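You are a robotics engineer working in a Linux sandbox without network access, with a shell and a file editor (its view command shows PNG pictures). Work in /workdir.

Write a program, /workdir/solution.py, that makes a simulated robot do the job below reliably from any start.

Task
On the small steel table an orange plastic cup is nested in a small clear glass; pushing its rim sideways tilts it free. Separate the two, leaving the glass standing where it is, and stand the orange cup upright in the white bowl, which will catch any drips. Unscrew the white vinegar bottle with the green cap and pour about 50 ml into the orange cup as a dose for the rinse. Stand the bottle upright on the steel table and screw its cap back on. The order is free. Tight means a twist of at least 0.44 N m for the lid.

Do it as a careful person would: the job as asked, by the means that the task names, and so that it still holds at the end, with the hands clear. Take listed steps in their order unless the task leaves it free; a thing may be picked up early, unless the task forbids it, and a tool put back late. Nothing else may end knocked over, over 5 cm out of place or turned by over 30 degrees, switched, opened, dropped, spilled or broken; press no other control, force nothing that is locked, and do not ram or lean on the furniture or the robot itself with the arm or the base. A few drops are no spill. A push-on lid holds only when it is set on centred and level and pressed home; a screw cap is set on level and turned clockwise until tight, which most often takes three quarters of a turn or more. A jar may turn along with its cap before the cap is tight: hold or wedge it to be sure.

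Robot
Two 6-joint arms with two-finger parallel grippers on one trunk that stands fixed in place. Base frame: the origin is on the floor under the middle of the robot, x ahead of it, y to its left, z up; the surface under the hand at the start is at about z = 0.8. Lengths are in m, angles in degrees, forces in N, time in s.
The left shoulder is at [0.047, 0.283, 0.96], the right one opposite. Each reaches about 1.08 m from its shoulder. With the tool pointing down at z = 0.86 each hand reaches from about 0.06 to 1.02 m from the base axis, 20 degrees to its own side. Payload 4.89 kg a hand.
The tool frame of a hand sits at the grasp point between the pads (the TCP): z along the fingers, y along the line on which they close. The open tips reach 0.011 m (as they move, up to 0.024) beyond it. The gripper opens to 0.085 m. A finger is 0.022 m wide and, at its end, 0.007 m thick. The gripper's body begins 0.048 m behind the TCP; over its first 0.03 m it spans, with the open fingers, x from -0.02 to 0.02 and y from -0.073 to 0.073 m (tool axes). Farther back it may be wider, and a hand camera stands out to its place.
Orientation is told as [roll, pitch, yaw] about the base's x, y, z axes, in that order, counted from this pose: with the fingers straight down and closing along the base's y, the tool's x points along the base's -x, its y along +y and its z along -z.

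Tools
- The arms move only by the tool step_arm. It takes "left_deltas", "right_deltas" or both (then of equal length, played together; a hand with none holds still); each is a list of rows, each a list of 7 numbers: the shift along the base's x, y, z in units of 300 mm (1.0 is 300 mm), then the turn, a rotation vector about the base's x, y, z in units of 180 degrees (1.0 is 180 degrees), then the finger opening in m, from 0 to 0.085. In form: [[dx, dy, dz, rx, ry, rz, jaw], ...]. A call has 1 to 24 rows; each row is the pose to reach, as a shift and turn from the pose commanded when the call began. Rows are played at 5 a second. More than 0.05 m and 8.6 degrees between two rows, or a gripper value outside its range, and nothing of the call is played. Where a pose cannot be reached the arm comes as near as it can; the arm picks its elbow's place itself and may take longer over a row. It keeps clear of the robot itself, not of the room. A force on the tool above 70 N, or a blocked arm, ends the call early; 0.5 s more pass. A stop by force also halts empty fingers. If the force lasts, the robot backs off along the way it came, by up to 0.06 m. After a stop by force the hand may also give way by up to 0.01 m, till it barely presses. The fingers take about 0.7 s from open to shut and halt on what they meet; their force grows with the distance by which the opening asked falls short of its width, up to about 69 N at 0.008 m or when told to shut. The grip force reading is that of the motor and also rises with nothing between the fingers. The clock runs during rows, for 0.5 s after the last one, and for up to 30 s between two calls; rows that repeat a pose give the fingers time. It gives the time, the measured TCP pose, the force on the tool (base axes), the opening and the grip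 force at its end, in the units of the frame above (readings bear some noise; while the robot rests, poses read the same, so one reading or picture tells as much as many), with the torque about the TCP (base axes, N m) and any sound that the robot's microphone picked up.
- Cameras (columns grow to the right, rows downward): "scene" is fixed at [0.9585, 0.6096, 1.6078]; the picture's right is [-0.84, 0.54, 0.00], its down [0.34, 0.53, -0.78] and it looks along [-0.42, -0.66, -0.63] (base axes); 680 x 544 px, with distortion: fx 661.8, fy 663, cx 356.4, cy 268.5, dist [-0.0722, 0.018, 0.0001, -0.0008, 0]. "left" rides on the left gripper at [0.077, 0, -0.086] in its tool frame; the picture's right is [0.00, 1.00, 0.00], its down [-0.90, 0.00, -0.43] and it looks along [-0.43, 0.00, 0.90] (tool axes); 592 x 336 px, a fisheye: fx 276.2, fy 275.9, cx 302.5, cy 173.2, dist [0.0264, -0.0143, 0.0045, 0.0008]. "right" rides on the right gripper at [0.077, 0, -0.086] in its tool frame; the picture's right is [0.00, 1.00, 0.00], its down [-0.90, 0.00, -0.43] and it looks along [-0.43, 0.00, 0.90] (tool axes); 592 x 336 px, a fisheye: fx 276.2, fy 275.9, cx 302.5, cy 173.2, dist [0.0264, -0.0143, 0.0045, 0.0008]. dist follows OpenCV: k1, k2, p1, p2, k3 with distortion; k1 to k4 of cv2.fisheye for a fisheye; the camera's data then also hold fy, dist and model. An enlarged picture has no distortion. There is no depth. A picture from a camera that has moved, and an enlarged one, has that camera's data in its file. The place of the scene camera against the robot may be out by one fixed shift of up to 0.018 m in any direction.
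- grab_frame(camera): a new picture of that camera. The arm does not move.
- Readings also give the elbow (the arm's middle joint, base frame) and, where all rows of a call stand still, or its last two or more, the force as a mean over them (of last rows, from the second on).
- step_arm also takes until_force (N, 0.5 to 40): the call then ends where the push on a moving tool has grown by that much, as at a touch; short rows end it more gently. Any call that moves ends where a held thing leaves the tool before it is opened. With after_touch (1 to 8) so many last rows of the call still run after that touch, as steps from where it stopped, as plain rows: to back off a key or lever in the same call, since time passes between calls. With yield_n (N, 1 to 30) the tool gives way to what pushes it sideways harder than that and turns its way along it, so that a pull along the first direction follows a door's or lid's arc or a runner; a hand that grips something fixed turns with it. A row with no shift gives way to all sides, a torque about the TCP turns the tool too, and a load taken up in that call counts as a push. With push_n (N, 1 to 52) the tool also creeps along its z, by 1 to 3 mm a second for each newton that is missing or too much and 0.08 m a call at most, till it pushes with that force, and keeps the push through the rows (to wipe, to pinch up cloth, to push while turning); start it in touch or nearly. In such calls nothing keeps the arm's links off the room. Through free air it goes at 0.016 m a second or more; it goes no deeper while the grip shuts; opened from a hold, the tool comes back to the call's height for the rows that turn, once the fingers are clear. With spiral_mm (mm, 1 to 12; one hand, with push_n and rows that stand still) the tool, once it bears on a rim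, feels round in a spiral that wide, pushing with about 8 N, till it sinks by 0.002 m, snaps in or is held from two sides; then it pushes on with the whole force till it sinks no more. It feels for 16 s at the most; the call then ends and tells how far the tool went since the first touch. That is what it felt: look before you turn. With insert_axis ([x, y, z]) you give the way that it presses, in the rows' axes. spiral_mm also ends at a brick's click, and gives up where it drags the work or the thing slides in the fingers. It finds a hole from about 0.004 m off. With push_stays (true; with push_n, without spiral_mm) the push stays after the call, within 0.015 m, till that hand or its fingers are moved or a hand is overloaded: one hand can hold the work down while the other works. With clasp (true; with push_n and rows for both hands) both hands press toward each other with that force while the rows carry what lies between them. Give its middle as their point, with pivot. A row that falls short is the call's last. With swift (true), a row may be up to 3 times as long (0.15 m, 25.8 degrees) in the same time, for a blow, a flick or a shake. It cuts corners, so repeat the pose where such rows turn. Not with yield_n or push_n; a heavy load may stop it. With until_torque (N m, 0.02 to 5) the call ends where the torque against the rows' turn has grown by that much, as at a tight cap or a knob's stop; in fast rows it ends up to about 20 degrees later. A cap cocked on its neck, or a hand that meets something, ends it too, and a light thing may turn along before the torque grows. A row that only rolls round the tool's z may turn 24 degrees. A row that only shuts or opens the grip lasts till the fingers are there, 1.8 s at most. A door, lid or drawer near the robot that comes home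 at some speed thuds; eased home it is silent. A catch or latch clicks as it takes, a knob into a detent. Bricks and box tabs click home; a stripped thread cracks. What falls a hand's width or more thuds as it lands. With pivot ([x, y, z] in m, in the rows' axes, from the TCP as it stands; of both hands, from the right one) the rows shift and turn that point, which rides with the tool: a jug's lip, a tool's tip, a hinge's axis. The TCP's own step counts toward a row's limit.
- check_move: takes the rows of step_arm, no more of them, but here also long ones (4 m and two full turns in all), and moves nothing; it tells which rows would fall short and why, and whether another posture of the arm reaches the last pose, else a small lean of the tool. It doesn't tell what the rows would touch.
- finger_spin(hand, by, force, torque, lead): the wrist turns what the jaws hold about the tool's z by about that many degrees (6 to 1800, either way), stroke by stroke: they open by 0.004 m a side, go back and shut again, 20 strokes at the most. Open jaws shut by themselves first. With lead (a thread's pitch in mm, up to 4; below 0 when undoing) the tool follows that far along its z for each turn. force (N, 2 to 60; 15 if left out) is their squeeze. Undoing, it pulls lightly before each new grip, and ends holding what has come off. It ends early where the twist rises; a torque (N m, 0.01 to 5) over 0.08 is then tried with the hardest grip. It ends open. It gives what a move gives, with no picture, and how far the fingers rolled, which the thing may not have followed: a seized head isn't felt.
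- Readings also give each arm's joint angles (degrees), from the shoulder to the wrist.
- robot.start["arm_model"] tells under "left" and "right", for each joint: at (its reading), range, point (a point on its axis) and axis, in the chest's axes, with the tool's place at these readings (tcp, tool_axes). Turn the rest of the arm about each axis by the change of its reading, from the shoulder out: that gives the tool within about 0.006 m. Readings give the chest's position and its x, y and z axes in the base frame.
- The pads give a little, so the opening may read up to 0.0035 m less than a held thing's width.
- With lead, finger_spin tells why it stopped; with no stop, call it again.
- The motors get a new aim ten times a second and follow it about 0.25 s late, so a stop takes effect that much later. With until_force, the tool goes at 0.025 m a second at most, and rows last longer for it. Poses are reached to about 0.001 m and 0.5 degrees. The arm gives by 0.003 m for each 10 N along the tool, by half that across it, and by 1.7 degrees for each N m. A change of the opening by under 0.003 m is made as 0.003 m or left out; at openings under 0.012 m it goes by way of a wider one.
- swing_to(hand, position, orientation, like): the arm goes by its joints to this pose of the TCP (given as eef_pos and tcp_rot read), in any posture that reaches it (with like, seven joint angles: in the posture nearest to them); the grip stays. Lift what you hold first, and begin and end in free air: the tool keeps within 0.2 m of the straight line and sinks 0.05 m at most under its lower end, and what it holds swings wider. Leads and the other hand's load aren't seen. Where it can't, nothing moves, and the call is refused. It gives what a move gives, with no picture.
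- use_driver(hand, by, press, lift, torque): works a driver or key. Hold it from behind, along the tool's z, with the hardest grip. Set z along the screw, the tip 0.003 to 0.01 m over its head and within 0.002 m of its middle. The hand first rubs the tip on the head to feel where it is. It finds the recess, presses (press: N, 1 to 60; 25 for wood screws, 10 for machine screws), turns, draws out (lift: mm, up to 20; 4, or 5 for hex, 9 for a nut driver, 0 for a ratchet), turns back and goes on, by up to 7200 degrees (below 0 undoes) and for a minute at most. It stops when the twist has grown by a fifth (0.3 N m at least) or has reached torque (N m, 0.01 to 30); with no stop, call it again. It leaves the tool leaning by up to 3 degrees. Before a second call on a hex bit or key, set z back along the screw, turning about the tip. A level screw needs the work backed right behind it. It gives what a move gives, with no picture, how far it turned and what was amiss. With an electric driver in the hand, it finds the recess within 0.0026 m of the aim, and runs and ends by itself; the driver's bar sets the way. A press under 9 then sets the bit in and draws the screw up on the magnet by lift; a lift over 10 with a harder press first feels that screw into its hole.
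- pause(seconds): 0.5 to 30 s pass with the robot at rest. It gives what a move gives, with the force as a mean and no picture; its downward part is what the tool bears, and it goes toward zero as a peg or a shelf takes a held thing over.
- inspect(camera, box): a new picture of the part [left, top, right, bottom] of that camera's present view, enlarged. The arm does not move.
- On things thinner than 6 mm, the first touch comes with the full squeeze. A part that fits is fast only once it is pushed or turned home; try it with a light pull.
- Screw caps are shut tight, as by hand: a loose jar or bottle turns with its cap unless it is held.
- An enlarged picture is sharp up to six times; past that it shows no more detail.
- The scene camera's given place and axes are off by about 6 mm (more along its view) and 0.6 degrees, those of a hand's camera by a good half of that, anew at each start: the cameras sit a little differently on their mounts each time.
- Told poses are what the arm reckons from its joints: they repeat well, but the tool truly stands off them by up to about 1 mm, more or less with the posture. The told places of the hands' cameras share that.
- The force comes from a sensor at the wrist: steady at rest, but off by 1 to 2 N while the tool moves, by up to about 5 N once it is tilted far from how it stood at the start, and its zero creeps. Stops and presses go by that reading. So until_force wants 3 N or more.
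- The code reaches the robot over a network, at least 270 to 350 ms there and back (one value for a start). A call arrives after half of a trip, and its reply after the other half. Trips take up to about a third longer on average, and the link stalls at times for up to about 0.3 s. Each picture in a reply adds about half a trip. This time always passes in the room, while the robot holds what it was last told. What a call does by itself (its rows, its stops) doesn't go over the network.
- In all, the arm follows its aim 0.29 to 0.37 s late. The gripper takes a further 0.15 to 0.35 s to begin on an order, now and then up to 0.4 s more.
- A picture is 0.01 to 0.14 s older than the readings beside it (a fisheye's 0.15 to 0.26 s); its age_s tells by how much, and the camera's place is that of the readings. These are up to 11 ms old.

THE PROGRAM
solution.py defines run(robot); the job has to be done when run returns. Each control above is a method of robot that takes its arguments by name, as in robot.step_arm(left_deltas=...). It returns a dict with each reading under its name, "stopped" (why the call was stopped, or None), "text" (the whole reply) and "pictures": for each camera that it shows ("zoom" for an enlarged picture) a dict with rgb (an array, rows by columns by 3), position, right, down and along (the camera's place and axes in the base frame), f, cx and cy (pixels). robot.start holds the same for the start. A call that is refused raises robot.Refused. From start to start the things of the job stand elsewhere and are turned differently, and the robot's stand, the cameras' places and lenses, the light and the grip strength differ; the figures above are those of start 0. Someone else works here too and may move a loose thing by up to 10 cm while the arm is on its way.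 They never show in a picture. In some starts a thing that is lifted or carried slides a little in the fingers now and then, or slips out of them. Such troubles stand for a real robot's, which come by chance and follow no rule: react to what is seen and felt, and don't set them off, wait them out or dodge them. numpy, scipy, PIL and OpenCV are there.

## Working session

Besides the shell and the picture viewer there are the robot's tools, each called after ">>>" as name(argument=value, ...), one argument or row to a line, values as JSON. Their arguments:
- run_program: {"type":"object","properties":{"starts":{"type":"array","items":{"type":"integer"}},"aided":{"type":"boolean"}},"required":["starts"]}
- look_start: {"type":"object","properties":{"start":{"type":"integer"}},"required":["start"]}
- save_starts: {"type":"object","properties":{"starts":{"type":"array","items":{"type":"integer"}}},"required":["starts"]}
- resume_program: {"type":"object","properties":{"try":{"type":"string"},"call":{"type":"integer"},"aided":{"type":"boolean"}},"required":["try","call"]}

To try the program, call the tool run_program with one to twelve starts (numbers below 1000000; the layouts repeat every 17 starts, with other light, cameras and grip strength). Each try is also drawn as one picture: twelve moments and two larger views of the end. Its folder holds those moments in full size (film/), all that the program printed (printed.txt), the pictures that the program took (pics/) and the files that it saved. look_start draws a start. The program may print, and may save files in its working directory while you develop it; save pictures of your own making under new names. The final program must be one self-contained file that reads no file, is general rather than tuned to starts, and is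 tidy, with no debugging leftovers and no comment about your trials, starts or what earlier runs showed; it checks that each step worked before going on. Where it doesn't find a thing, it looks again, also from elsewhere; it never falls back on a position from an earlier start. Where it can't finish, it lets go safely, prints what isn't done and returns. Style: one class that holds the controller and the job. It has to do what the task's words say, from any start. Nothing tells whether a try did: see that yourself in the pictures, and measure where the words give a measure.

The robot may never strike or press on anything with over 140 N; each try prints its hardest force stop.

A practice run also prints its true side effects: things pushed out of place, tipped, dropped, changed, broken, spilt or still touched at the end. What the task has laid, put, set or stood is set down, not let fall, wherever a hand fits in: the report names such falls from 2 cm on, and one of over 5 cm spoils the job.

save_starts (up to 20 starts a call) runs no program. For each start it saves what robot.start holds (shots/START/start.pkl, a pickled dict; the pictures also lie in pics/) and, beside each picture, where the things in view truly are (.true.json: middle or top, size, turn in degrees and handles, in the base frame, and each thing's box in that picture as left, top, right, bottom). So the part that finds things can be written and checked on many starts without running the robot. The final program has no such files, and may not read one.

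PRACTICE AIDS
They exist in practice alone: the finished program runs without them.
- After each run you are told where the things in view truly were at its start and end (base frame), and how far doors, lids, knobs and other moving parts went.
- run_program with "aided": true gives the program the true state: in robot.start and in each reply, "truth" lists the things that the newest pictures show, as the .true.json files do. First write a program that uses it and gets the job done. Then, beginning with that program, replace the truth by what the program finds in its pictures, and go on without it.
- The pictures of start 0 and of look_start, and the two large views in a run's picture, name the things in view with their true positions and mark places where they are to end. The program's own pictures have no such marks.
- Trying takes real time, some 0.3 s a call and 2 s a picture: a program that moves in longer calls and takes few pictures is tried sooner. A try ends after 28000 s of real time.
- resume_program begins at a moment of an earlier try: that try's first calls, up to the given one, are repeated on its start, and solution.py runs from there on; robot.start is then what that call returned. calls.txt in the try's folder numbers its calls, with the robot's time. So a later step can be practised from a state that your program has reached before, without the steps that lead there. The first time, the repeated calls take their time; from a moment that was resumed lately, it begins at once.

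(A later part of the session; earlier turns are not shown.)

```bash
cd /workdir; cat dev/p0_head.py dev/p1_vision.py
```

```text
"""Dose about 50 ml of vinegar into the orange cup, which is stood in the white bowl, and cap the bottle again.

Lengths are in m and angles in degrees, in the robot's base frame. A pose is a pair (position, rotation matrix).
"""
import itertools
from collections import Counter

import cv2
import numpy as np
from scipy.optimize import least_squares
from scipy.spatial.transform import Rotation

UP = np.array([0.0, 0.0, 1.0])
TOOL_DOWN = np.diag([-1.0, 1.0, -1.0])
MIRROR = np.diag([1.0, -1.0, 1.0])
HANDS = ('left', 'right')
OTHER = dict(left='right', right='left')
HOLDER, HELPER = HANDS                # the hand for the bottle, and the one for its cap
OPEN = 0.085
ABOVE_FINGERS = [106, 0, 486, 240]    # this part of a hand camera's view, enlarged, is better exposed than the whole

STAND_CUP = 'stand the orange cup in the bowl'
POUR = 'pour the dose'
CLOSE_BOTTLE = 'stand the bottle up and screw its cap tight'

TABLE_Z = 0.8
TABLE_HALF = np.array([0.34, 0.19])   # of the part on which things stand
TABLE_MARGIN = 0.02                   # from that part to the edges
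STEEL_COLOUR = np.array([1.025, 1.0, 0.975])

# Round things are stacks of rings: (height over the thing's reference point, radius).
CUP = ((0.0, 0.0313), (-0.070, 0.0235))                            # from the middle of the rim
CAP = ((0.011, 0.0178), (0.0098, 0.018), (-0.011, 0.018))          # from the middle of the cap
COLLAR = ((0.0008, 0.0179), (-0.0008, 0.0179))                     # the green ring that stays on the neck
CAP_ON_BOTTLE = CAP + ((-0.0152, 0.0179),)
CUP_HEIGHT = 0.070
CUP_RADIUS = 0.0305
NESTED_RIM_Z = TABLE_Z + 0.078
STOOD_RIM_Z = TABLE_Z + 0.074
CUP_RIM_Z = dict(glass=NESTED_RIM_Z, bowl=STOOD_RIM_Z, table=TABLE_Z + CUP_HEIGHT)   # by what the cup stands in or on
BOWL_RIM = (TABLE_Z + 0.053, 0.063)                                # height and radius
GLASS_RIM = (TABLE_Z + 0.050, 0.033)
MUG_RIM = (TABLE_Z + 0.075, 0.0355)
CAP_Z = TABLE_Z + 0.200
SEATED_CAP_Z = TABLE_Z + 0.204
LAID_CAP_Z = TABLE_Z + 0.011
ROLLING_CAP_Z = TABLE_Z + 0.018                                    # when it lies on its side
CARRY_HEIGHT = 0.025                                               # of the bottle's foot over the table
GRIP_HEIGHT = 0.110
COLLAR_HEIGHT = 0.185
MOUTH_HEIGHT = 0.208
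MOUTH_RADIUS = 0.014


def unit(v):
    return v / np.linalg.norm(v)


def heading(azimuth):
    a = np.radians(azimuth)
    return np.array([np.cos(a), np.sin(a), 0.0])


def turn(axis, angle):
    return Rotation.from_rotvec(unit(np.asarray(axis, float)) * np.radians(angle)).as_matrix()


def at_height(p, z):
    return np.array([p[0], p[1], z])


def apart(a, b):
    """Distance of two places, seen from above."""
    return float(np.hypot(a[0] - b[0], a[1] - b[1]))


# ---------------------------------------------------------------- pictures

def project(view, points):
    """Pixels of base-frame points in a picture; points behind the camera land far outside it."""
    x, y, z = np.moveaxis((points - view['position']) @ view['axes'], -1, 0)
    k = view.get('dist')
    if view.get('model') == 'fisheye':
        r = np.maximum(np.hypot(x, y), 1e-9)
        a = np.minimum(np.arctan2(r, z), 1.5)
        scale = a * (1 + k[0] * a ** 2 + k[1] * a ** 4 + k[2] * a ** 6 + k[3] * a ** 8) / r
        u, v = x * scale, y * scale
    else:
        u, v = x / np.maximum(z, 1e-6), y / np.maximum(z, 1e-6)
        if view.get('model') == 'radial':
            r2 = np.minimum(u * u + v * v, 2.0)
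            scale = 1 + k[0] * r2 + k[1] * r2 ** 2 + k[4] * r2 ** 3
            u, v = (u * scale + 2 * k[2] * u * v + k[3] * (r2 + 2 * u * u),
                    v * scale + k[2] * (r2 + 2 * v * v) + 2 * k[3] * u * v)
    return np.stack([view['cx'] + view['f'] * u, view['cy'] + view.get('fy', view['f']) * v], -1)


def sight_line(view, pixel):
    """Unit direction in which a pixel looks."""
    lens = np.array([[view['f'], 0, view['cx']], [0, view.get('fy', view['f']), view['cy']], [0, 0, 1]])
    spot = np.array([[pixel]], float)
    if view.get('model') == 'fisheye':
        flat = cv2.fisheye.undistortPoints(spot, lens, np.asarray(view['dist'], float))
    else:
        flat = cv2.undistortPoints(spot, lens, np.asarray(view.get('dist', np.zeros(5)), float))
    return unit(view['axes'] @ np.append(flat[0, 0], 1.0))


def onto_level(view, point, z):
    """Where the line from the camera through a point meets the height z."""
    way = point - view['position']
    return view['position'] + way * (z - view['position'][2]) / way[2]


def corrected(view, error):
    """The picture with its camera's told place and axes put right by (shift, turn) in the camera's axes."""
    position, axes = view['told']
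    return dict(view, position=position + axes @ error[:3], axes=axes @ Rotation.from_rotvec(error[3:]).as_matrix())


def resample(view, image, points):
    """Values of an image at a grid of base-frame points, and which of them lie in the picture."""
    uv = np.clip(project(view, points), -1e4, 1e4).astype(np.float32)
    rows, columns = image.shape[:2]
    inside = (uv[..., 0] > 1) & (uv[..., 0] < columns - 2) & (uv[..., 1] > 1) & (uv[..., 1] < rows - 2)
    return cv2.remap(image, uv[..., 0], uv[..., 1], cv2.INTER_LINEAR, borderMode=cv2.BORDER_REPLICATE), inside


def level_grid(centre, half, step, z):
    x, y = (c + np.arange(-round(h / step), round(h / step) + 1) * step for c, h in zip(centre[:2], half))
    return np.stack([*np.meshgrid(x, y, indexing='ij'), np.full((len(x), len(y)), z)], -1)


def white_balance(view, table):
    """Gains for red, green and blue that undo a camera's colour cast, from the bright parts of the steel top."""
    rgb, inside = resample(view, view['rgb'].astype(np.float32), level_grid(table, TABLE_HALF, 0.005, TABLE_Z))
    steel = rgb[inside & (rgb[..., 1] > 130) & (rgb.max(-1) < 240)]
    return STEEL_COLOUR / np.median(steel / steel[:, 1:2], axis=0) if len(steel) > 100 else np.ones(3)


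def balanced(view, blur):
    """A picture's colours, smoothed and without the camera's cast."""
    return cv2.transform(cv2.GaussianBlur(view['rgb'], (0, 0), blur), np.diag(view['gain']))


def colour_mask(view, colour):
    smooth = balanced(view, 0.7 if 'model' in view else 1.2)
    hue, saturation, value = cv2.split(cv2.cvtColor(smooth, cv2.COLOR_RGB2HSV))
    if colour == 'orange':
        mask = ((hue < 14) | (hue > 175)) & (saturation > 140) | (hue < 27) & (saturation > 150)
        return (mask & (value > 35)).astype(np.uint8)
    return ((hue > 28) & (hue < 54) & (saturation > 80) & (value > 24)).astype(np.uint8)


def blobs(view, colour, least=25, thinnest=1):
    """Outlines of the patches of one colour, as arrays of pixels."""
    brush = cv2.getStructuringElement(cv2.MORPH_ELLIPSE, (thinnest, thinnest))
    mask = cv2.morphologyEx(colour_mask(view, colour), cv2.MORPH_OPEN, brush)
    outlines, _ = cv2.findContours(mask, cv2.RETR_EXTERNAL, cv2.CHAIN_APPROX_NONE)
    return [outline[:, 0] for outline in outlines if cv2.contourArea(outline) >= least]


def ring_points(rings, centre, axis):
    first = unit(np.cross(axis, [0.6, 0.8, 0.0] if abs(axis[2]) > 0.5 else UP))
    angles = np.linspace(0, 2 * np.pi, 48, endpoint=False)[:, None]
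    circle = np.cos(angles) * first + np.sin(angles) * np.cross(axis, first)
    return np.concatenate([centre + height * axis + radius * circle for height, radius in rings])


def fit_outline(view, outline, rings, centre, axis=UP):
    """Fit the silhouette of a round thing to the outline of a patch, beginning with its reference point at centre.

    Returns that point and the share of the silhouette that the outline bears out.
    """
    rows, columns = view['rgb'].shape[:2]
    hull = cv2.convexHull(outline)
    outline = outline[::max(1, len(outline) // 400)]
    edge = np.array([p for p in outline.astype(float)
                     if cv2.pointPolygonTest(hull, (p[0], p[1]), True) < 2.5
                     and 1 < p[0] < columns - 2 and 1 < p[1] < rows - 2])
    if len(edge) < 12:
        return centre, 0.0
    angles = np.linspace(0, 2 * np.pi, 120, endpoint=False)
    normals = np.stack([np.cos(angles), np.sin(angles)])
    reach = edge @ normals + 0.5
    pixel = np.linalg.norm(centre - view['position']) / view['f']

    def gaps(x):
        return reach - (project(view, ring_points(rings, centre + x * 0.01, axis)) @ normals).max(0)

    def misfit(x):
        return np.append(gaps(x).max(1), x * 0.002 / pixel * 0.05)

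    x = np.zeros(3)
    fine = max(0.0003 / pixel, 0.6)
    for scale in (8 * fine, 3 * fine, fine):
        x = least_squares(misfit, x, loss='cauchy', f_scale=scale, max_nfev=25).x
    return centre + x * 0.01, float((np.abs(gaps(x).max(0)) < 2 * fine).mean())


def collar_height(view, centre, axis):
    """How far along the bottle's axis from centre its collar is, a thin green band across the neck; None if unseen."""
    way = view['position'] - centre
    front = unit(way - (way @ axis) * axis)
    angles = np.radians(np.linspace(-30, 30, 21))[:, None]
    arc = COLLAR[0][1] * (np.cos(angles) * front + np.sin(angles) * np.cross(axis, front))
    heights = np.linspace(-0.05, 0.05, 401)
    green, inside = resample(view, colour_mask(view, 'green').astype(np.float32),
                             centre + heights[:, None, None] * axis + arc)
    band, beside = np.abs(heights) < 0.0011, np.abs(np.abs(heights) - 0.006) < 0.003
    scores = np.convolve((green * inside).mean(1), band / band.sum() - 2 * beside / beside.sum(), 'same')
    best = np.argmax(scores - 2 * np.abs(heights))
    return heights[best] if scores[best] > 0.4 else None


def find_coloured(view, colour, rings, z, accept, axis=UP):
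    """The best match of a coloured round thing with this axis, whose reference point is at the height z, or None.

    accept(place) tells where the thing may be. Gives its place, and its place as told by its size alone.
    """
    best = None
    middle = np.mean([height for height, _ in rings])
    girth = 2 * max(radius for _, radius in rings)
    for outline in blobs(view, colour):
        spot, size = cv2.minEnclosingCircle(outline)
        way = sight_line(view, spot)
        if way[2] > -0.1:
            continue
        guess = onto_level(view, view['position'] + way, z + middle) - middle * UP
        distance = np.linalg.norm(guess - view['position'])
        if not (0.5 < 2 * size * distance / view['f'] / girth < 2.4 and accept(guess)):
            continue
        free, borne = fit_outline(view, outline, rings, guess, axis)
        place = onto_level(view, free + middle * UP, z + middle) - middle * UP
        off_size = np.linalg.norm(place - free) / distance
        score = borne - 2 * off_size
        if borne > 0.45 and off_size < 0.16 and accept(place) and (best is None or score > best['score']):
            best = dict(place=place, free=free, axis=axis, score=score, view=view)
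    return best


def is_upside_down(view, centre):
    """Whether the upper end of a standing cap is a bright ring round a dark hollow."""
    rings = [ring_points([(CAP[0][0], radius)], centre, UP) for radius in (0.012, 0.0150, 0.0158, 0.0166)]
    green, _ = resample(view, balanced(view, 1.2)[..., 1].astype(np.float32), np.array(rings))
    return np.percentile(green[0] / (green[1:].max(0) + 1), 30) < 0.7


def rim_scores(view, grid, radius, orange=True):
    """For each point of a level grid, how well the picture shows a round edge of that radius about it.

    The edges of orange things count only with orange.
    """
    step = grid[1, 0, 0] - grid[0, 0, 0]
    per_step = step * view['f'] / np.linalg.norm(grid.mean((0, 1)) - view['position'])
    grey = cv2.cvtColor(view['rgb'], cv2.COLOR_RGB2GRAY).astype(np.float32)
    flat, inside = resample(view, cv2.GaussianBlur(grey, (0, 0), max(0.5, 0.5 * per_step)), grid)
    along_x, along_y = cv2.Scharr(flat, cv2.CV_32F, 0, 1) / 32, cv2.Scharr(flat, cv2.CV_32F, 1, 0) / 32
    weight = inside / (along_x ** 2 + along_y ** 2 + 3.0 ** 2)
    if not orange:
        weight *= cv2.dilate(resample(view, colour_mask(view, 'orange'), grid)[0], np.ones((7, 7))) == 0
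    span = int(radius / step) + 4
    x, y = np.mgrid[-span:span + 1, -span:span + 1] * step
    band = np.exp(-0.5 * ((np.hypot(x, y) - radius) / max(0.7 * step, 0.001)) ** 2)
    band /= band.sum()
    twice = 2 * np.arctan2(y, x)
    parts = (((along_x ** 2 - along_y ** 2) * weight, np.cos(twice)), (2 * along_x * along_y * weight, np.sin(twice)))
    return sum(cv2.filter2D(field.astype(np.float32), -1, (band * wave).astype(np.float32),
                            borderType=cv2.BORDER_CONSTANT) for field, wave in parts)


def mouth_scores(view, grid, radius):
    """For each point of a level grid, how far it looks like the middle of the cup's mouth: orange, with none beyond."""
    step = grid[1, 0, 0] - grid[0, 0, 0]
    flat, inside = resample(view, colour_mask(view, 'orange').astype(np.float32), grid)
    span = int((radius + 0.012) / step)
    x, y = np.mgrid[-span:span + 1, -span:span + 1] * step

    def share(part):
        return cv2.filter2D(flat * inside, -1, (part / part.sum()).astype(np.float32), borderType=cv2.BORDER_CONSTANT)

    within = share(np.hypot(x, y) < radius - 0.003)
    away = unit((peak(within, grid)[0] - view['position'])[:2])
    beyond = (np.abs(np.hypot(x, y) - radius - 0.007) < 0.005) & (x * away[0] + y * away[1] > 0.4 * radius)
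    return within - share(beyond)


def peak(scores, grid):
    index = np.unravel_index(np.argmax(scores), scores.shape)
    return grid[index].copy(), float(scores[index])


def steel_masks(view, grid):
    """How far a level grid looks like bare steel, from -1 to 1, for each colour cast that the camera might have."""
    rgb, inside = resample(view, cv2.GaussianBlur(view['rgb'], (0, 0), 0.8).astype(np.float32), grid)
    red, green, blue = np.moveaxis(np.log(rgb + 4), -1, 0)
    for cast in np.linspace(-0.15, 0.3, 10):
        colourless = np.clip((0.14 - np.hypot(red - blue - cast, 2 * green - red - blue)) / 0.05, -1, 1)
        yield (inside * np.select([rgb.min(-1) > 235, rgb.max(-1) > 50], [1.0, colourless], -0.3)).astype(np.float32)


def find_table(views):
    """Middle of the steel top: the rectangle of its size that is colourless inside and coloured or dark outside."""
    step = 0.005
    grid = level_grid((0.6, 0.0), (0.65, 0.6), step, TABLE_Z)
    half = TABLE_HALF + TABLE_MARGIN
    outside = (np.abs(level_grid((0, 0), half + 0.04, step, 0)[..., :2]) - half).max(-1)
    kernel = np.select([outside > 0, outside > -0.04], [-1.0, 1.0], 0.2).astype(np.float32)
    scores = sum(np.max([cv2.filter2D(steel, -1, kernel, borderType=cv2.BORDER_CONSTANT)
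                         for steel in steel_masks(view, grid)], axis=0) for view in views)
    return peak(scores, grid)[0]
```

```bash
cd /workdir; cat dev/p2_arm.py; cat dev/p9_log.py
```

```text
# ---------------------------------------------------------------- arms and the room
# The left arm is the mirror image of the right one. Joint sets have six angles, from the shoulder to the wrist.

SHOULDER = np.array([0.06, -0.42, 0.96])
UPPER_ARM, FOREARM, WRIST_SIDE, WRIST_LINK, TOOL_LENGTH = 0.425, 0.392, 0.134, 0.100, 0.242
JOINT_LOW = np.array([-120.0, -85.0, 12.0, -60.0, -160.0, -170.0])
JOINT_HIGH = np.array([120.0, 100.0, 156.0, 267.0, 160.0, 170.0])
WRIST_BEND = 14.0   # the wrist stays this far from its stretched, singular posture


def dot(a, b):
    return (a * b).sum(-1)


def arm_joints(hand, p, rot, wrist):
    """Joint sets for arrays of poses, with the wrist bent to the side `wrist` (1 or -1); NaN where there is none."""
    if hand == 'left':
        p, rot = p @ MIRROR, MIRROR @ rot @ MIRROR
    tool_x, tool_z = rot[..., 0], rot[..., 2]
    v = p - TOOL_LENGTH * tool_z - SHOULDER
    with np.errstate(invalid='ignore', divide='ignore'):
        pan = np.arctan2(v[..., 1], v[..., 0]) - np.arcsin(WRIST_SIDE / np.hypot(v[..., 0], v[..., 1]))
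        out = np.stack([np.cos(pan), np.sin(pan), 0 * pan], -1)
        inward = np.cross(UP, out)
        bend = wrist * np.arccos(np.clip(dot(tool_z, inward), -1, 1))
        link = np.cross(tool_z, inward) / np.sin(bend)[..., None]
        v = v - WRIST_LINK * link
        far, high = dot(v, out), v[..., 2]
        elbow = np.arccos((far ** 2 + high ** 2 - UPPER_ARM ** 2 - FOREARM ** 2) / (2 * UPPER_ARM * FOREARM))
        lift = np.arctan2(far, high) - np.arctan2(FOREARM * np.sin(elbow), UPPER_ARM + FOREARM * np.cos(elbow))
        nod = np.radians((np.degrees(lift + elbow - np.arctan2(dot(link, out), link[..., 2])) + 166) % 360 - 76)
        roll = np.arctan2(dot(np.cross(-link, tool_x), tool_z), dot(-link, tool_x))
    return np.degrees(np.stack([pan, lift, elbow, nod, bend, roll], -1))


def out_of_range(q):
    return q - np.clip(q, JOINT_LOW + 0.1, JOINT_HIGH - 0.1)


def in_range(q):
    return ((q > JOINT_LOW) & (q < JOINT_HIGH)).all(-1) & (np.abs(q[..., 4]) > WRIST_BEND)


def arm_chain(hand, q):
    """Tool poses for an array of joint sets, and the points and directions along the arm."""
    pan, lift, elbow, nod, bend, roll = np.moveaxis(np.radians(q)[..., None], -2, 0)
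    out = np.concatenate([np.cos(pan), np.sin(pan), 0 * pan], -1)
    inward = np.cross(UP, out)

    def leaning(angle):
        return np.sin(angle) * out + np.cos(angle) * UP

    at_elbow = SHOULDER + UPPER_ARM * leaning(lift)
    at_wrist = at_elbow + FOREARM * leaning(lift + elbow)
    link = leaning(lift + elbow - nod + np.pi / 2)
    tool_z = np.cos(bend) * inward + np.sin(bend) * np.cross(inward, link)
    tool_x = -np.cos(roll) * link - np.sin(roll) * np.cross(tool_z, link)
    p = at_wrist + WRIST_SIDE * inward + WRIST_LINK * link + TOOL_LENGTH * tool_z
    rot = np.stack([tool_x, np.cross(tool_z, tool_x), tool_z], -1)
    chain = [SHOULDER + 0 * out, at_elbow, at_wrist, inward, link]
    if hand == 'left':
        return p @ MIRROR, MIRROR @ rot @ MIRROR, [c @ MIRROR for c in chain]
    return p, rot, chain


def hand_balls(jaw):
    """Balls (x, y, z, radius) in the tool frame that cover the hand, with its camera and the box opposite."""
    pad = jaw / 2 + 0.007
    tips = 0.011 + 0.17 * min(OPEN - jaw, 0.06)
    balls = [(0, 0, -0.070, 0.024), (0, 0, -0.108, 0.041), (0, 0, -0.150, 0.041), (0, 0, -0.195, 0.041),
             (0, 0, -0.260, 0.049), (0.083, 0, -0.099, 0.022), (0.055, 0, -0.108, 0.014)]
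    for side in (1, -1):
        balls += [(0, side * pad, tips - 0.009, 0.012), (0, side * pad, tips - 0.026, 0.013),
                  (0, side * (pad + 0.010), tips - 0.043, 0.016), (0, side * (0.5 * pad + 0.036), -0.052, 0.017),
                  (0, side * (0.4 * pad + 0.035), -0.076, 0.018), (0, side * 0.024, -0.068, 0.021),
                  (-0.050, side * 0.009, -0.078, 0.021), (-0.050, side * 0.009, -0.100, 0.021)]
    return np.array(balls)


ARM_BALLS = 23   # so many balls of robot_balls lie on the arm; the hand's and its load's follow


def robot_balls(hand, q, jaw, load=()):
    """Middles and radii of balls that cover one arm, its hand and the load (balls in the tool frame)."""
    p, rot, (shoulder, elbow, wrist, inward, link) = arm_chain(hand, q)
    balls = [(shoulder + s * (elbow - shoulder) + 0.138 * inward, 0.066 if s in (0, 1) else 0.052)
             for s in np.linspace(0, 1, 7)]
    balls += [(shoulder, 0.07), (elbow + 0.06 * inward, 0.062)]
    balls += [(elbow + s * (wrist - elbow) + 0.007 * inward, 0.062 if s == 0 else 0.046) for s in np.linspace(0, 1, 9)]
    balls += [(wrist - 0.022 * inward, 0.050), (wrist + 0.07 * inward, 0.042)]
    balls += [(wrist + WRIST_SIDE * inward + s * link, 0.047) for s in (-0.026, 0.025, 0.075)]
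    own = np.concatenate([hand_balls(jaw), np.reshape(load, (-1, 4))])
    on_tool = p[..., None, :] + own[:, :3] @ np.swapaxes(rot, -1, -2)
    return (np.concatenate([np.stack([middle for middle, _ in balls], -2), on_tool], -2),
            np.concatenate([[radius for _, radius in balls], own[:, 3]]))


def padded(middles, radii):
    """An arm's balls with the extra room that the robot keeps between its upper arm and its other arm."""
    return middles, radii + 0.045 * (np.arange(len(radii)) < 10)


def box(low, high):
    low, high = np.array(low, float), np.array(high, float)
    return 'box', (low + high) / 2, (high - low) / 2


def post(place, radius, top):
    return 'post', at_height(place, top), radius


def furniture(table):
    """The robot's stand, the steel table about its middle, and the workbench and the cupboard beside it."""
    at = at_height(table, 0.0)
    beside = [((-0.40, -2.0, 0), (0.43, -0.225, 0.865)),     # workbench
              ((-0.01, -0.47, 0), (0.25, -0.35, 0.885)),     # press: foot, frame, lever
              ((0.02, -0.445, 0), (0.23, -0.375, 1.10)),
              ((-0.09, -0.43, 1.06), (0.05, -0.39, 1.175)),
              ((0.35, -2.0, 0), (0.43, -0.25, 1.12)),        # the bench's back board
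              ((-1.0, 0.82, 0), (1.5, 2.0, 0.95))]           # cupboard
    return ([box(at + low, at + high) for low, high in beside]
            + [post(at + (0.29, -0.30, 0), 0.055, 1.125), post(at + (0.39, -0.21, 0), 0.03, 0.96),
               box((-0.195, -0.595, 0), (0.195, 0.595, 0.82)), post((-0.11, 0.0), 0.06, 2.0)])


def table_top(table):
    half = TABLE_HALF + TABLE_MARGIN
    return box(at_height(table[:2] - half, 0.0), at_height(table[:2] + half, TABLE_Z))


def distance_to(obstacle, points):
    kind, middle, size = obstacle
    v = points - middle
    if kind == 'box':
        beyond = np.abs(v) - size
    else:
        beyond = np.stack([np.hypot(v[..., 0], v[..., 1]) - size, v[..., 2]], -1)
    return np.linalg.norm(np.maximum(beyond, 0), axis=-1) + np.minimum(beyond.max(-1), 0)


def ball_gaps(a, a_radii, b, b_radii):
    """Least gap between two sets of balls, for each of an array of postures."""
    squares = dot(a, a)[..., :, None] + dot(b, b)[..., None, :] - 2 * a @ np.swapaxes(b, -1, -2)
    return (np.sqrt(np.maximum(squares, 0)) - a_radii[:, None] - b_radii).min((-1, -2))


def clearance(hand, q, jaw, obstacles, load=(), other=None):
    """Least gap from the arm to the obstacles, to itself and to the balls of the other arm; -1 out of range."""
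    valid = in_range(q)
    gaps = np.full(valid.shape, -1.0)
    if not valid.any():
        return gaps
    middles, radii = robot_balls(hand, q[valid], jaw, load)
    gap = ball_gaps(middles[:, ARM_BALLS:], radii[ARM_BALLS:], middles[:, :16], radii[:16]) - 0.005
    gap = np.minimum(gap, ball_gaps(middles[:, 20:ARM_BALLS], radii[20:ARM_BALLS], middles[:, :8], radii[:8]))
    for obstacle in obstacles:
        gap = np.minimum(gap, (distance_to(obstacle, middles[:, 1:]) - radii[1:]).min(-1))
    if other is not None:
        gap = np.minimum(gap, ball_gaps(*padded(middles, radii), *other))
    gaps[valid] = gap
    return gaps


def pointing(azimuth, dip, roll=0.0):
    """Tool axes with the fingers pointing to an azimuth, dipped below level, the camera on top unless rolled."""
    z = np.cos(np.radians(dip)) * heading(azimuth) - np.sin(np.radians(dip)) * UP
    y = -heading(azimuth + 90)
    return np.stack([np.cross(y, z), y, z], -1) @ turn(UP, roll)


def between(start, goal, long_way=False):
    """Poses along the straight line and the shortest turn (or the other way round) from start to goal."""
    spin = Rotation.from_matrix(goal[1] @ start[1].T).as_rotvec()
    if long_way:
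        spin -= 2 * np.pi * unit(spin)
    count = int(max(np.linalg.norm(goal[0] - start[0]) / 0.015, np.degrees(np.linalg.norm(spin)) / 5)) + 2
    s = np.linspace(0, 1, count)[:, None]
    return start[0] + s * (goal[0] - start[0]), Rotation.from_rotvec(s * spin).as_matrix() @ start[1]


def joined(*paths):
    return tuple(np.concatenate(part) for part in zip(*paths))


def overhead(dips, azimuths=range(0, 360, 15)):
    """Tool axes for work from above, with the closing line level, and how far each leans from the vertical."""
    chosen = [(azimuth, dip, roll) for dip in dips for azimuth in azimuths
              for roll in ((0,) if dip == 90 else (0, 180))]
    return np.array([pointing(*c) for c in chosen]), np.array([90.0 - c[1] for c in chosen])


def righted(rot, axis):
    """The tool axes rot, turned the least so that a held thing's axis (tool frame) stands vertical."""
    lean = np.cross(rot @ axis, UP)
    size = np.maximum(np.linalg.norm(lean, axis=-1, keepdims=True), 1e-9)
    return Rotation.from_rotvec(lean / size * np.arctan2(size, (rot @ axis)[..., 2:])).as_matrix() @ rot


def stack_balls(origin, axis, stack):
    return np.array([(*(origin + height * axis), radius) for height, radius in stack])


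# ---------------------------------------------------------------- pouring

BOTTLE_BALLS = ((0.026, 0.036), (0.062, 0.034), (0.095, 0.034), (0.126, 0.034), (0.162, 0.023), (0.194, 0.018))
CUP_BALLS = ((-0.020, 0.034), (-0.048, 0.028))
CAP_BALLS = ((0.0, 0.021),)
CUP_FLOOR = (0.067, 0.0213)    # depth under the rim and radius, inside
CUP_MOUTH = 0.0293
LEVELS = np.arange(-0.008, 0.05, 0.00025)
DRY_TILT = 44.0                # nothing runs out of the bottle up to this tilt
TILTS = np.array([0, 15, 30, DRY_TILT, 55, 65, 75, 82, 90, 98, 106])


def lip_place(cup, ahead, tilt):
    """Where the lip is at a tilt: as low as lets the bottle clear the cup, the bowl and the table."""
    back = np.interp(tilt, [0, DRY_TILT], [0.108, 0.002])
    along = np.linspace(0, MOUTH_HEIGHT, 53)
    bulge = np.interp(along, [0, 0.02, 0.028, 0.075], [MOUTH_RADIUS, 0.017, 0.017, 0.033]) - MOUTH_RADIUS
    sin, cos = np.sin(np.radians(tilt)), np.cos(np.radians(tilt))
    under = np.interp(back + along * sin - bulge * cos, [0.036, 0.048, 0.074, 0.087],
                      [STOOD_RIM_Z, BOWL_RIM[0], BOWL_RIM[0], TABLE_Z + 0.010])
    return at_height(cup - back * ahead, max((under + along * cos + bulge * sin).max() + 0.015, STOOD_RIM_Z + 0.021))


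def pour_poses(cup, towards, upright, mouth, tilts):
    """Tool poses that tip the bottle to an azimuth by each of the tilts; from DRY_TILT on, its lip is over the cup.

    upright holds the tool axes with the bottle vertical, and mouth is the middle of its mouth in the tool frame.
    """
    ahead = heading(towards)
    tips = Rotation.from_rotvec(np.radians(tilts)[:, None] * np.cross(UP, ahead)).as_matrix()
    lips = np.array([lip_place(cup, ahead, tilt) for tilt in tilts])
    rot = tips @ upright[..., None, :, :]
    return lips - MOUTH_RADIUS * tips @ ahead - rot @ mouth, rot


def wall_radius(level):
    return CUP_FLOOR[1] + (CUP_MOUTH - CUP_FLOOR[1]) * level / CUP_FLOOR[0]


def millilitres(level):
    low, high = CUP_FLOOR[1], wall_radius(level)
    return np.pi * level * (low * low + low * high + high * high) / 3 * 1e6


def wall_greyness(view, rim):
    """How grey the far inner wall of the cup looks, by level (rows) and angle."""
    away = rim - view['position']
    angles = np.arctan2(away[1], away[0]) + np.radians(np.linspace(-50, 50, 61))
    radii = wall_radius(LEVELS)[:, None]
    wall = rim + np.stack([radii * np.cos(angles), radii * np.sin(angles),
                           (LEVELS - CUP_FLOOR[0])[:, None] + 0 * angles], -1)
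    rgb, _ = resample(view, balanced(view, 1.5).astype(np.float32), wall)
    return rgb[..., 2] / (rgb[..., 0] + 10)


def liquid_in_cup(view, dry, rim):
    """Millilitres in the cup, 1 for its first drops: the vinegar makes the orange wall greyer than when dry."""
    change = wall_greyness(view, rim) - dry
    wet = change > max(0.1, 0.45 * np.median(change[LEVELS < 0]))
    gap = np.cumsum(~wet & (LEVELS > -0.002)[:, None], axis=0) > 3
    level = np.percentile(LEVELS[np.where(gap.any(0), gap.argmax(0), len(LEVELS)) - 4], 35)
    return max(float(millilitres(level)), float(wet[LEVELS < 0.015].mean() > 0.01))


def shows_cup_at(view, rim):
    """Whether a picture shows the cup's rim, with orange inside it, at this place."""
    grid = level_grid(rim, (0.04, 0.04), 0.0006, rim[2])
    from_middle = np.linalg.norm(grid - rim, axis=-1)
    orange, _ = resample(view, colour_mask(view, 'orange'), grid)
    return (rim_scores(view, grid, CUP_RADIUS)[from_middle < 0.003].max() > 0.25
            and orange[from_middle < CUP_RADIUS].mean() > 0.12)



# ---- dev logging
import time as _time, traceback as _tb
np.set_printoptions(precision=4, suppress=True, linewidth=220)
_N = dict(bottle='cleaning vinegar bottle', cup='dosing cup', bowl='breakfast bowl', mug='breakfast cup', cap='lid', glass='small glass')
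_T0=_time.time()
RESUME = None
class Logged(VinegarDose):
    def __init__(s, robot):
        s.truth = {}; s.n = 0; s.depth = 0; s.upd(robot.start); super().__init__(robot)
    def upd(s, r):
        for t in r.get('truth', []):
            if t['name'] == 'lid' and t['centre'][0] > 0.8 and abs(t['centre'][2] - 1.11) < 0.03: continue
            old = s.truth.get(t['name'])
            short = {v: k for k, v in _N.items()}.get(t['name'])
            if old is not None and short and 'centre' in t:
                busy = getattr(s, 'busy', {}).get(short, -1)
                if busy < old['n'] - 1 and (np.linalg.norm(np.subtract(old['centre'], t['centre'])) > 0.004 or abs(old['tilt'] - t['tilt']) > 5):
                    s.say('!! moved', short, old['centre'], t['centre'], 'tilt', t['tilt'], 'since call', old['n'])
            s.truth[t['name']] = t; t['n'] = s.n
    def say(s, *a): print(f"[{s.n} {getattr(s,'now',{}).get('time',0):.0f} r{_time.time()-_T0:.0f}]" + ' ' * s.depth, *a, flush=True)
    def call(s, control, **k):
        r = super().call(control, **k); s.n += 1
        s.busy = dict(getattr(s, 'busy', {}), **{n: s.n for n in list(s.held) + (['cap'] if 'bottle' in s.held and s.cap == 'on' else [])}); s.upd(r)
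        if r.get('stopped') or r.get('heard'): s.say('  stop:' if not r.get('heard') and 'left the tool' not in str(r.get('stopped')) else '!! stop:', str(r.get('stopped'))[:100], '| heard:', r.get('heard'))
        if control in ('finger_spin', 'check_move') or 'spiral_mm' in k: s.say('  ', control, {a: b for a, b in r.items() if not a.startswith(('left', 'right', 'chest')) and a not in ('text', 'truth', 'pictures', 'stopped')}, r[HELPER + '_eef_pos'], r[HELPER + '_width'], s.truth.get('lid', {}).get('centre'), '| rolled', r.get('fingers rolled'))
        return r
    def tr(s, name):
        t = s.truth.get(_N[name])
        return None if t is None or t['n'] < s.n - 1 else t
    def sight(s, view, name, within=None):
        f = super().sight(view, name, within)
        if s.n:
            t = s.truth.get(_N[name])
            s.say('  see', name, view['camera'], within, 'none' if f is None else f"{f['place']} {f.get('axis','') if name=='cap' else ''} sc {f['score']:.2f} dz {1000*(f['free'][2]-f['place'][2]):.1f}" + ('' if t is None else f" err {np.round((f['place']-t['centre'])[:2]*1000,1)}"))
        return f
    def picture(s, *a, **k):
        s.last = super().picture(*a, **k); return s.last
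    def dump(s, tag, **k):
        import pickle
        v = dict(s.last); v['rgb'] = cv2.imencode('.png', v['rgb'])[1]
        pickle.dump(dict(view=v, truth={n: s.truth.get(m) for n, m in _N.items()}, n=s.n, now={a: b for a, b in s.now.items() if a not in ('pictures', 'truth')}, error=dict(s.error), place=dict(s.place), **k), open(f'd{s.n:03d}_{tag}.pkl', 'wb'))
    def next_step(s):
        import pickle
        state = {k: v for k, v in s.__dict__.items() if k not in ('robot', 'now', 'last')}
        pickle.dump(state, open(f's{s.n:03d}.pkl', 'wb')); return super().next_step()
    def seen_in_hand(s, hand, name, mark):
        r = super().seen_in_hand(hand, name, mark); s.dump(name, pose=s.pose(hand), held=s.held[name], seen=r); return r
    def check_hold(s, hand, name):
        b = s.held[name][0]; super().check_hold(hand, name); r = s.held[name][0] - b; o, a = s.held[name]; p, R = s.pose(hand); t = s.tr(name)
        c = p + R @ (o + dict(cup=-0.035, bottle=0.104, cap=0)[name] * a)
        s.say('  hold', name, r if r is None else np.round(r * 1000, 1), f'w {s.width(hand):.4f}', np.round(o * 1000, 1), np.round(a, 3), f'tilt {np.degrees(np.arccos(min(1,(R@a)[2]))):.1f}',
              '' if t is None else f"err {np.round((c-t['centre'])*1000,1)} true tilt {t['tilt']} true in tool {np.round((t['centre']-p)@R*1000,1)}")
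        if t is not None:
            now = (t['centre'] - p) @ R; was = s.__dict__.setdefault('was', {}).get(name)
            if was is not None and was[0] == s.takes and np.linalg.norm(now - was[1]) > 0.0022: s.say('!! slid', name, np.round((now - was[1]) * 1000, 1), 'tilt', t['tilt'])
            s.was[name] = s.takes, now
        return r
    def take(s, *a, **k):
        s.takes = getattr(s, 'takes', 0) + 1; return super().take(*a, **k)
    def recover(s):
        s.say('!! recover'); super().recover(); s.picture('scene'); s.dump('recover')
        s.say('!! after', {k: (s.truth.get(m, {}).get('centre'), s.truth.get(m, {}).get('tilt'), s.truth.get(m, {}).get('n')) for k, m in _N.items() if k in ('cup', 'cap', 'bottle')})
    def fit_camera(s, camera, sightings, known=None):
        r = super().fit_camera(camera, sightings, known); s.say('  camera', camera, np.round(s.error[camera] * 1000, 1), f'miss {r*1000:.2f}'); return r
    def glass_stayed(s, lift):
        r = super().glass_stayed(lift); s.say('  glass stayed' if r else '!! glass came', lift); return r
    def glance(s, *names):
        b = dict(s.place); super().glance(*names)
        for n in names:
            if n in b and b[n] is not s.place[n]: s.say('!! glance moved', n, b[n], s.place[n])
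    def plan_cup(s):
        s.say('  table', s.table, s.truth.get('ware table', {}).get('top')); return super().plan_cup()
    def gauge(s):
        r = super().gauge(); s.dump('gauge', tilt=s.tilt, ml=s.poured); s.say(f"  t {s.now['time']:.1f} tilt {s.tilt:.1f} ml {s.poured:.1f} fz {s.now[HOLDER+'_contact_force'][2]} mean {s.now.get(HOLDER+'_mean force')} true tilt {s.truth.get(_N['bottle'], {}).get('tilt')}")
def _wrap(name):
    def f(s, *a, **k):
        s.say(name, *[x for x in a if isinstance(x, str)]); s.depth += 1
        try: return getattr(super(Logged, s), name)(*a, **k)
        except Exception as e: s.say('!! raised', repr(e)[:160]); raise
        finally: s.depth -= 1
    f.__name__ = name; setattr(Logged, name, f)
for _n in 'get_bearings calibrate locate survey stand_cup reach_cup take_cup take_bottle unscrew bring_bottle pour return_bottle seat_cap line_up_cap tighten let_go free_cup calibrate_scene flip_wrist lay_cap fetch_cap move_bottle grip_anew lift_bottle right_cap turn_cap put_cap_leaning'.split():
    if hasattr(VinegarDose, _n): _wrap(_n)
def run(robot):
    if RESUME:
        import pickle
        job = Logged.__new__(Logged); job.__dict__.update(pickle.load(open(RESUME, 'rb'))); job.robot = robot; job.now = robot.start
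    else: job = Logged(robot)
    try: job.work()
    except Exception as e: print('CRASH', repr(e), [(f.name, f.lineno) for f in _tb.extract_tb(e.__traceback__) if f.name != 'f'])
    print(' ' * 1900 + '|')
    print('END', job.to_do, f'poured {job.poured:.1f} t {job.now["time"]:.0f} calls {job.n} cpu {_time.process_time():.0f}')
```

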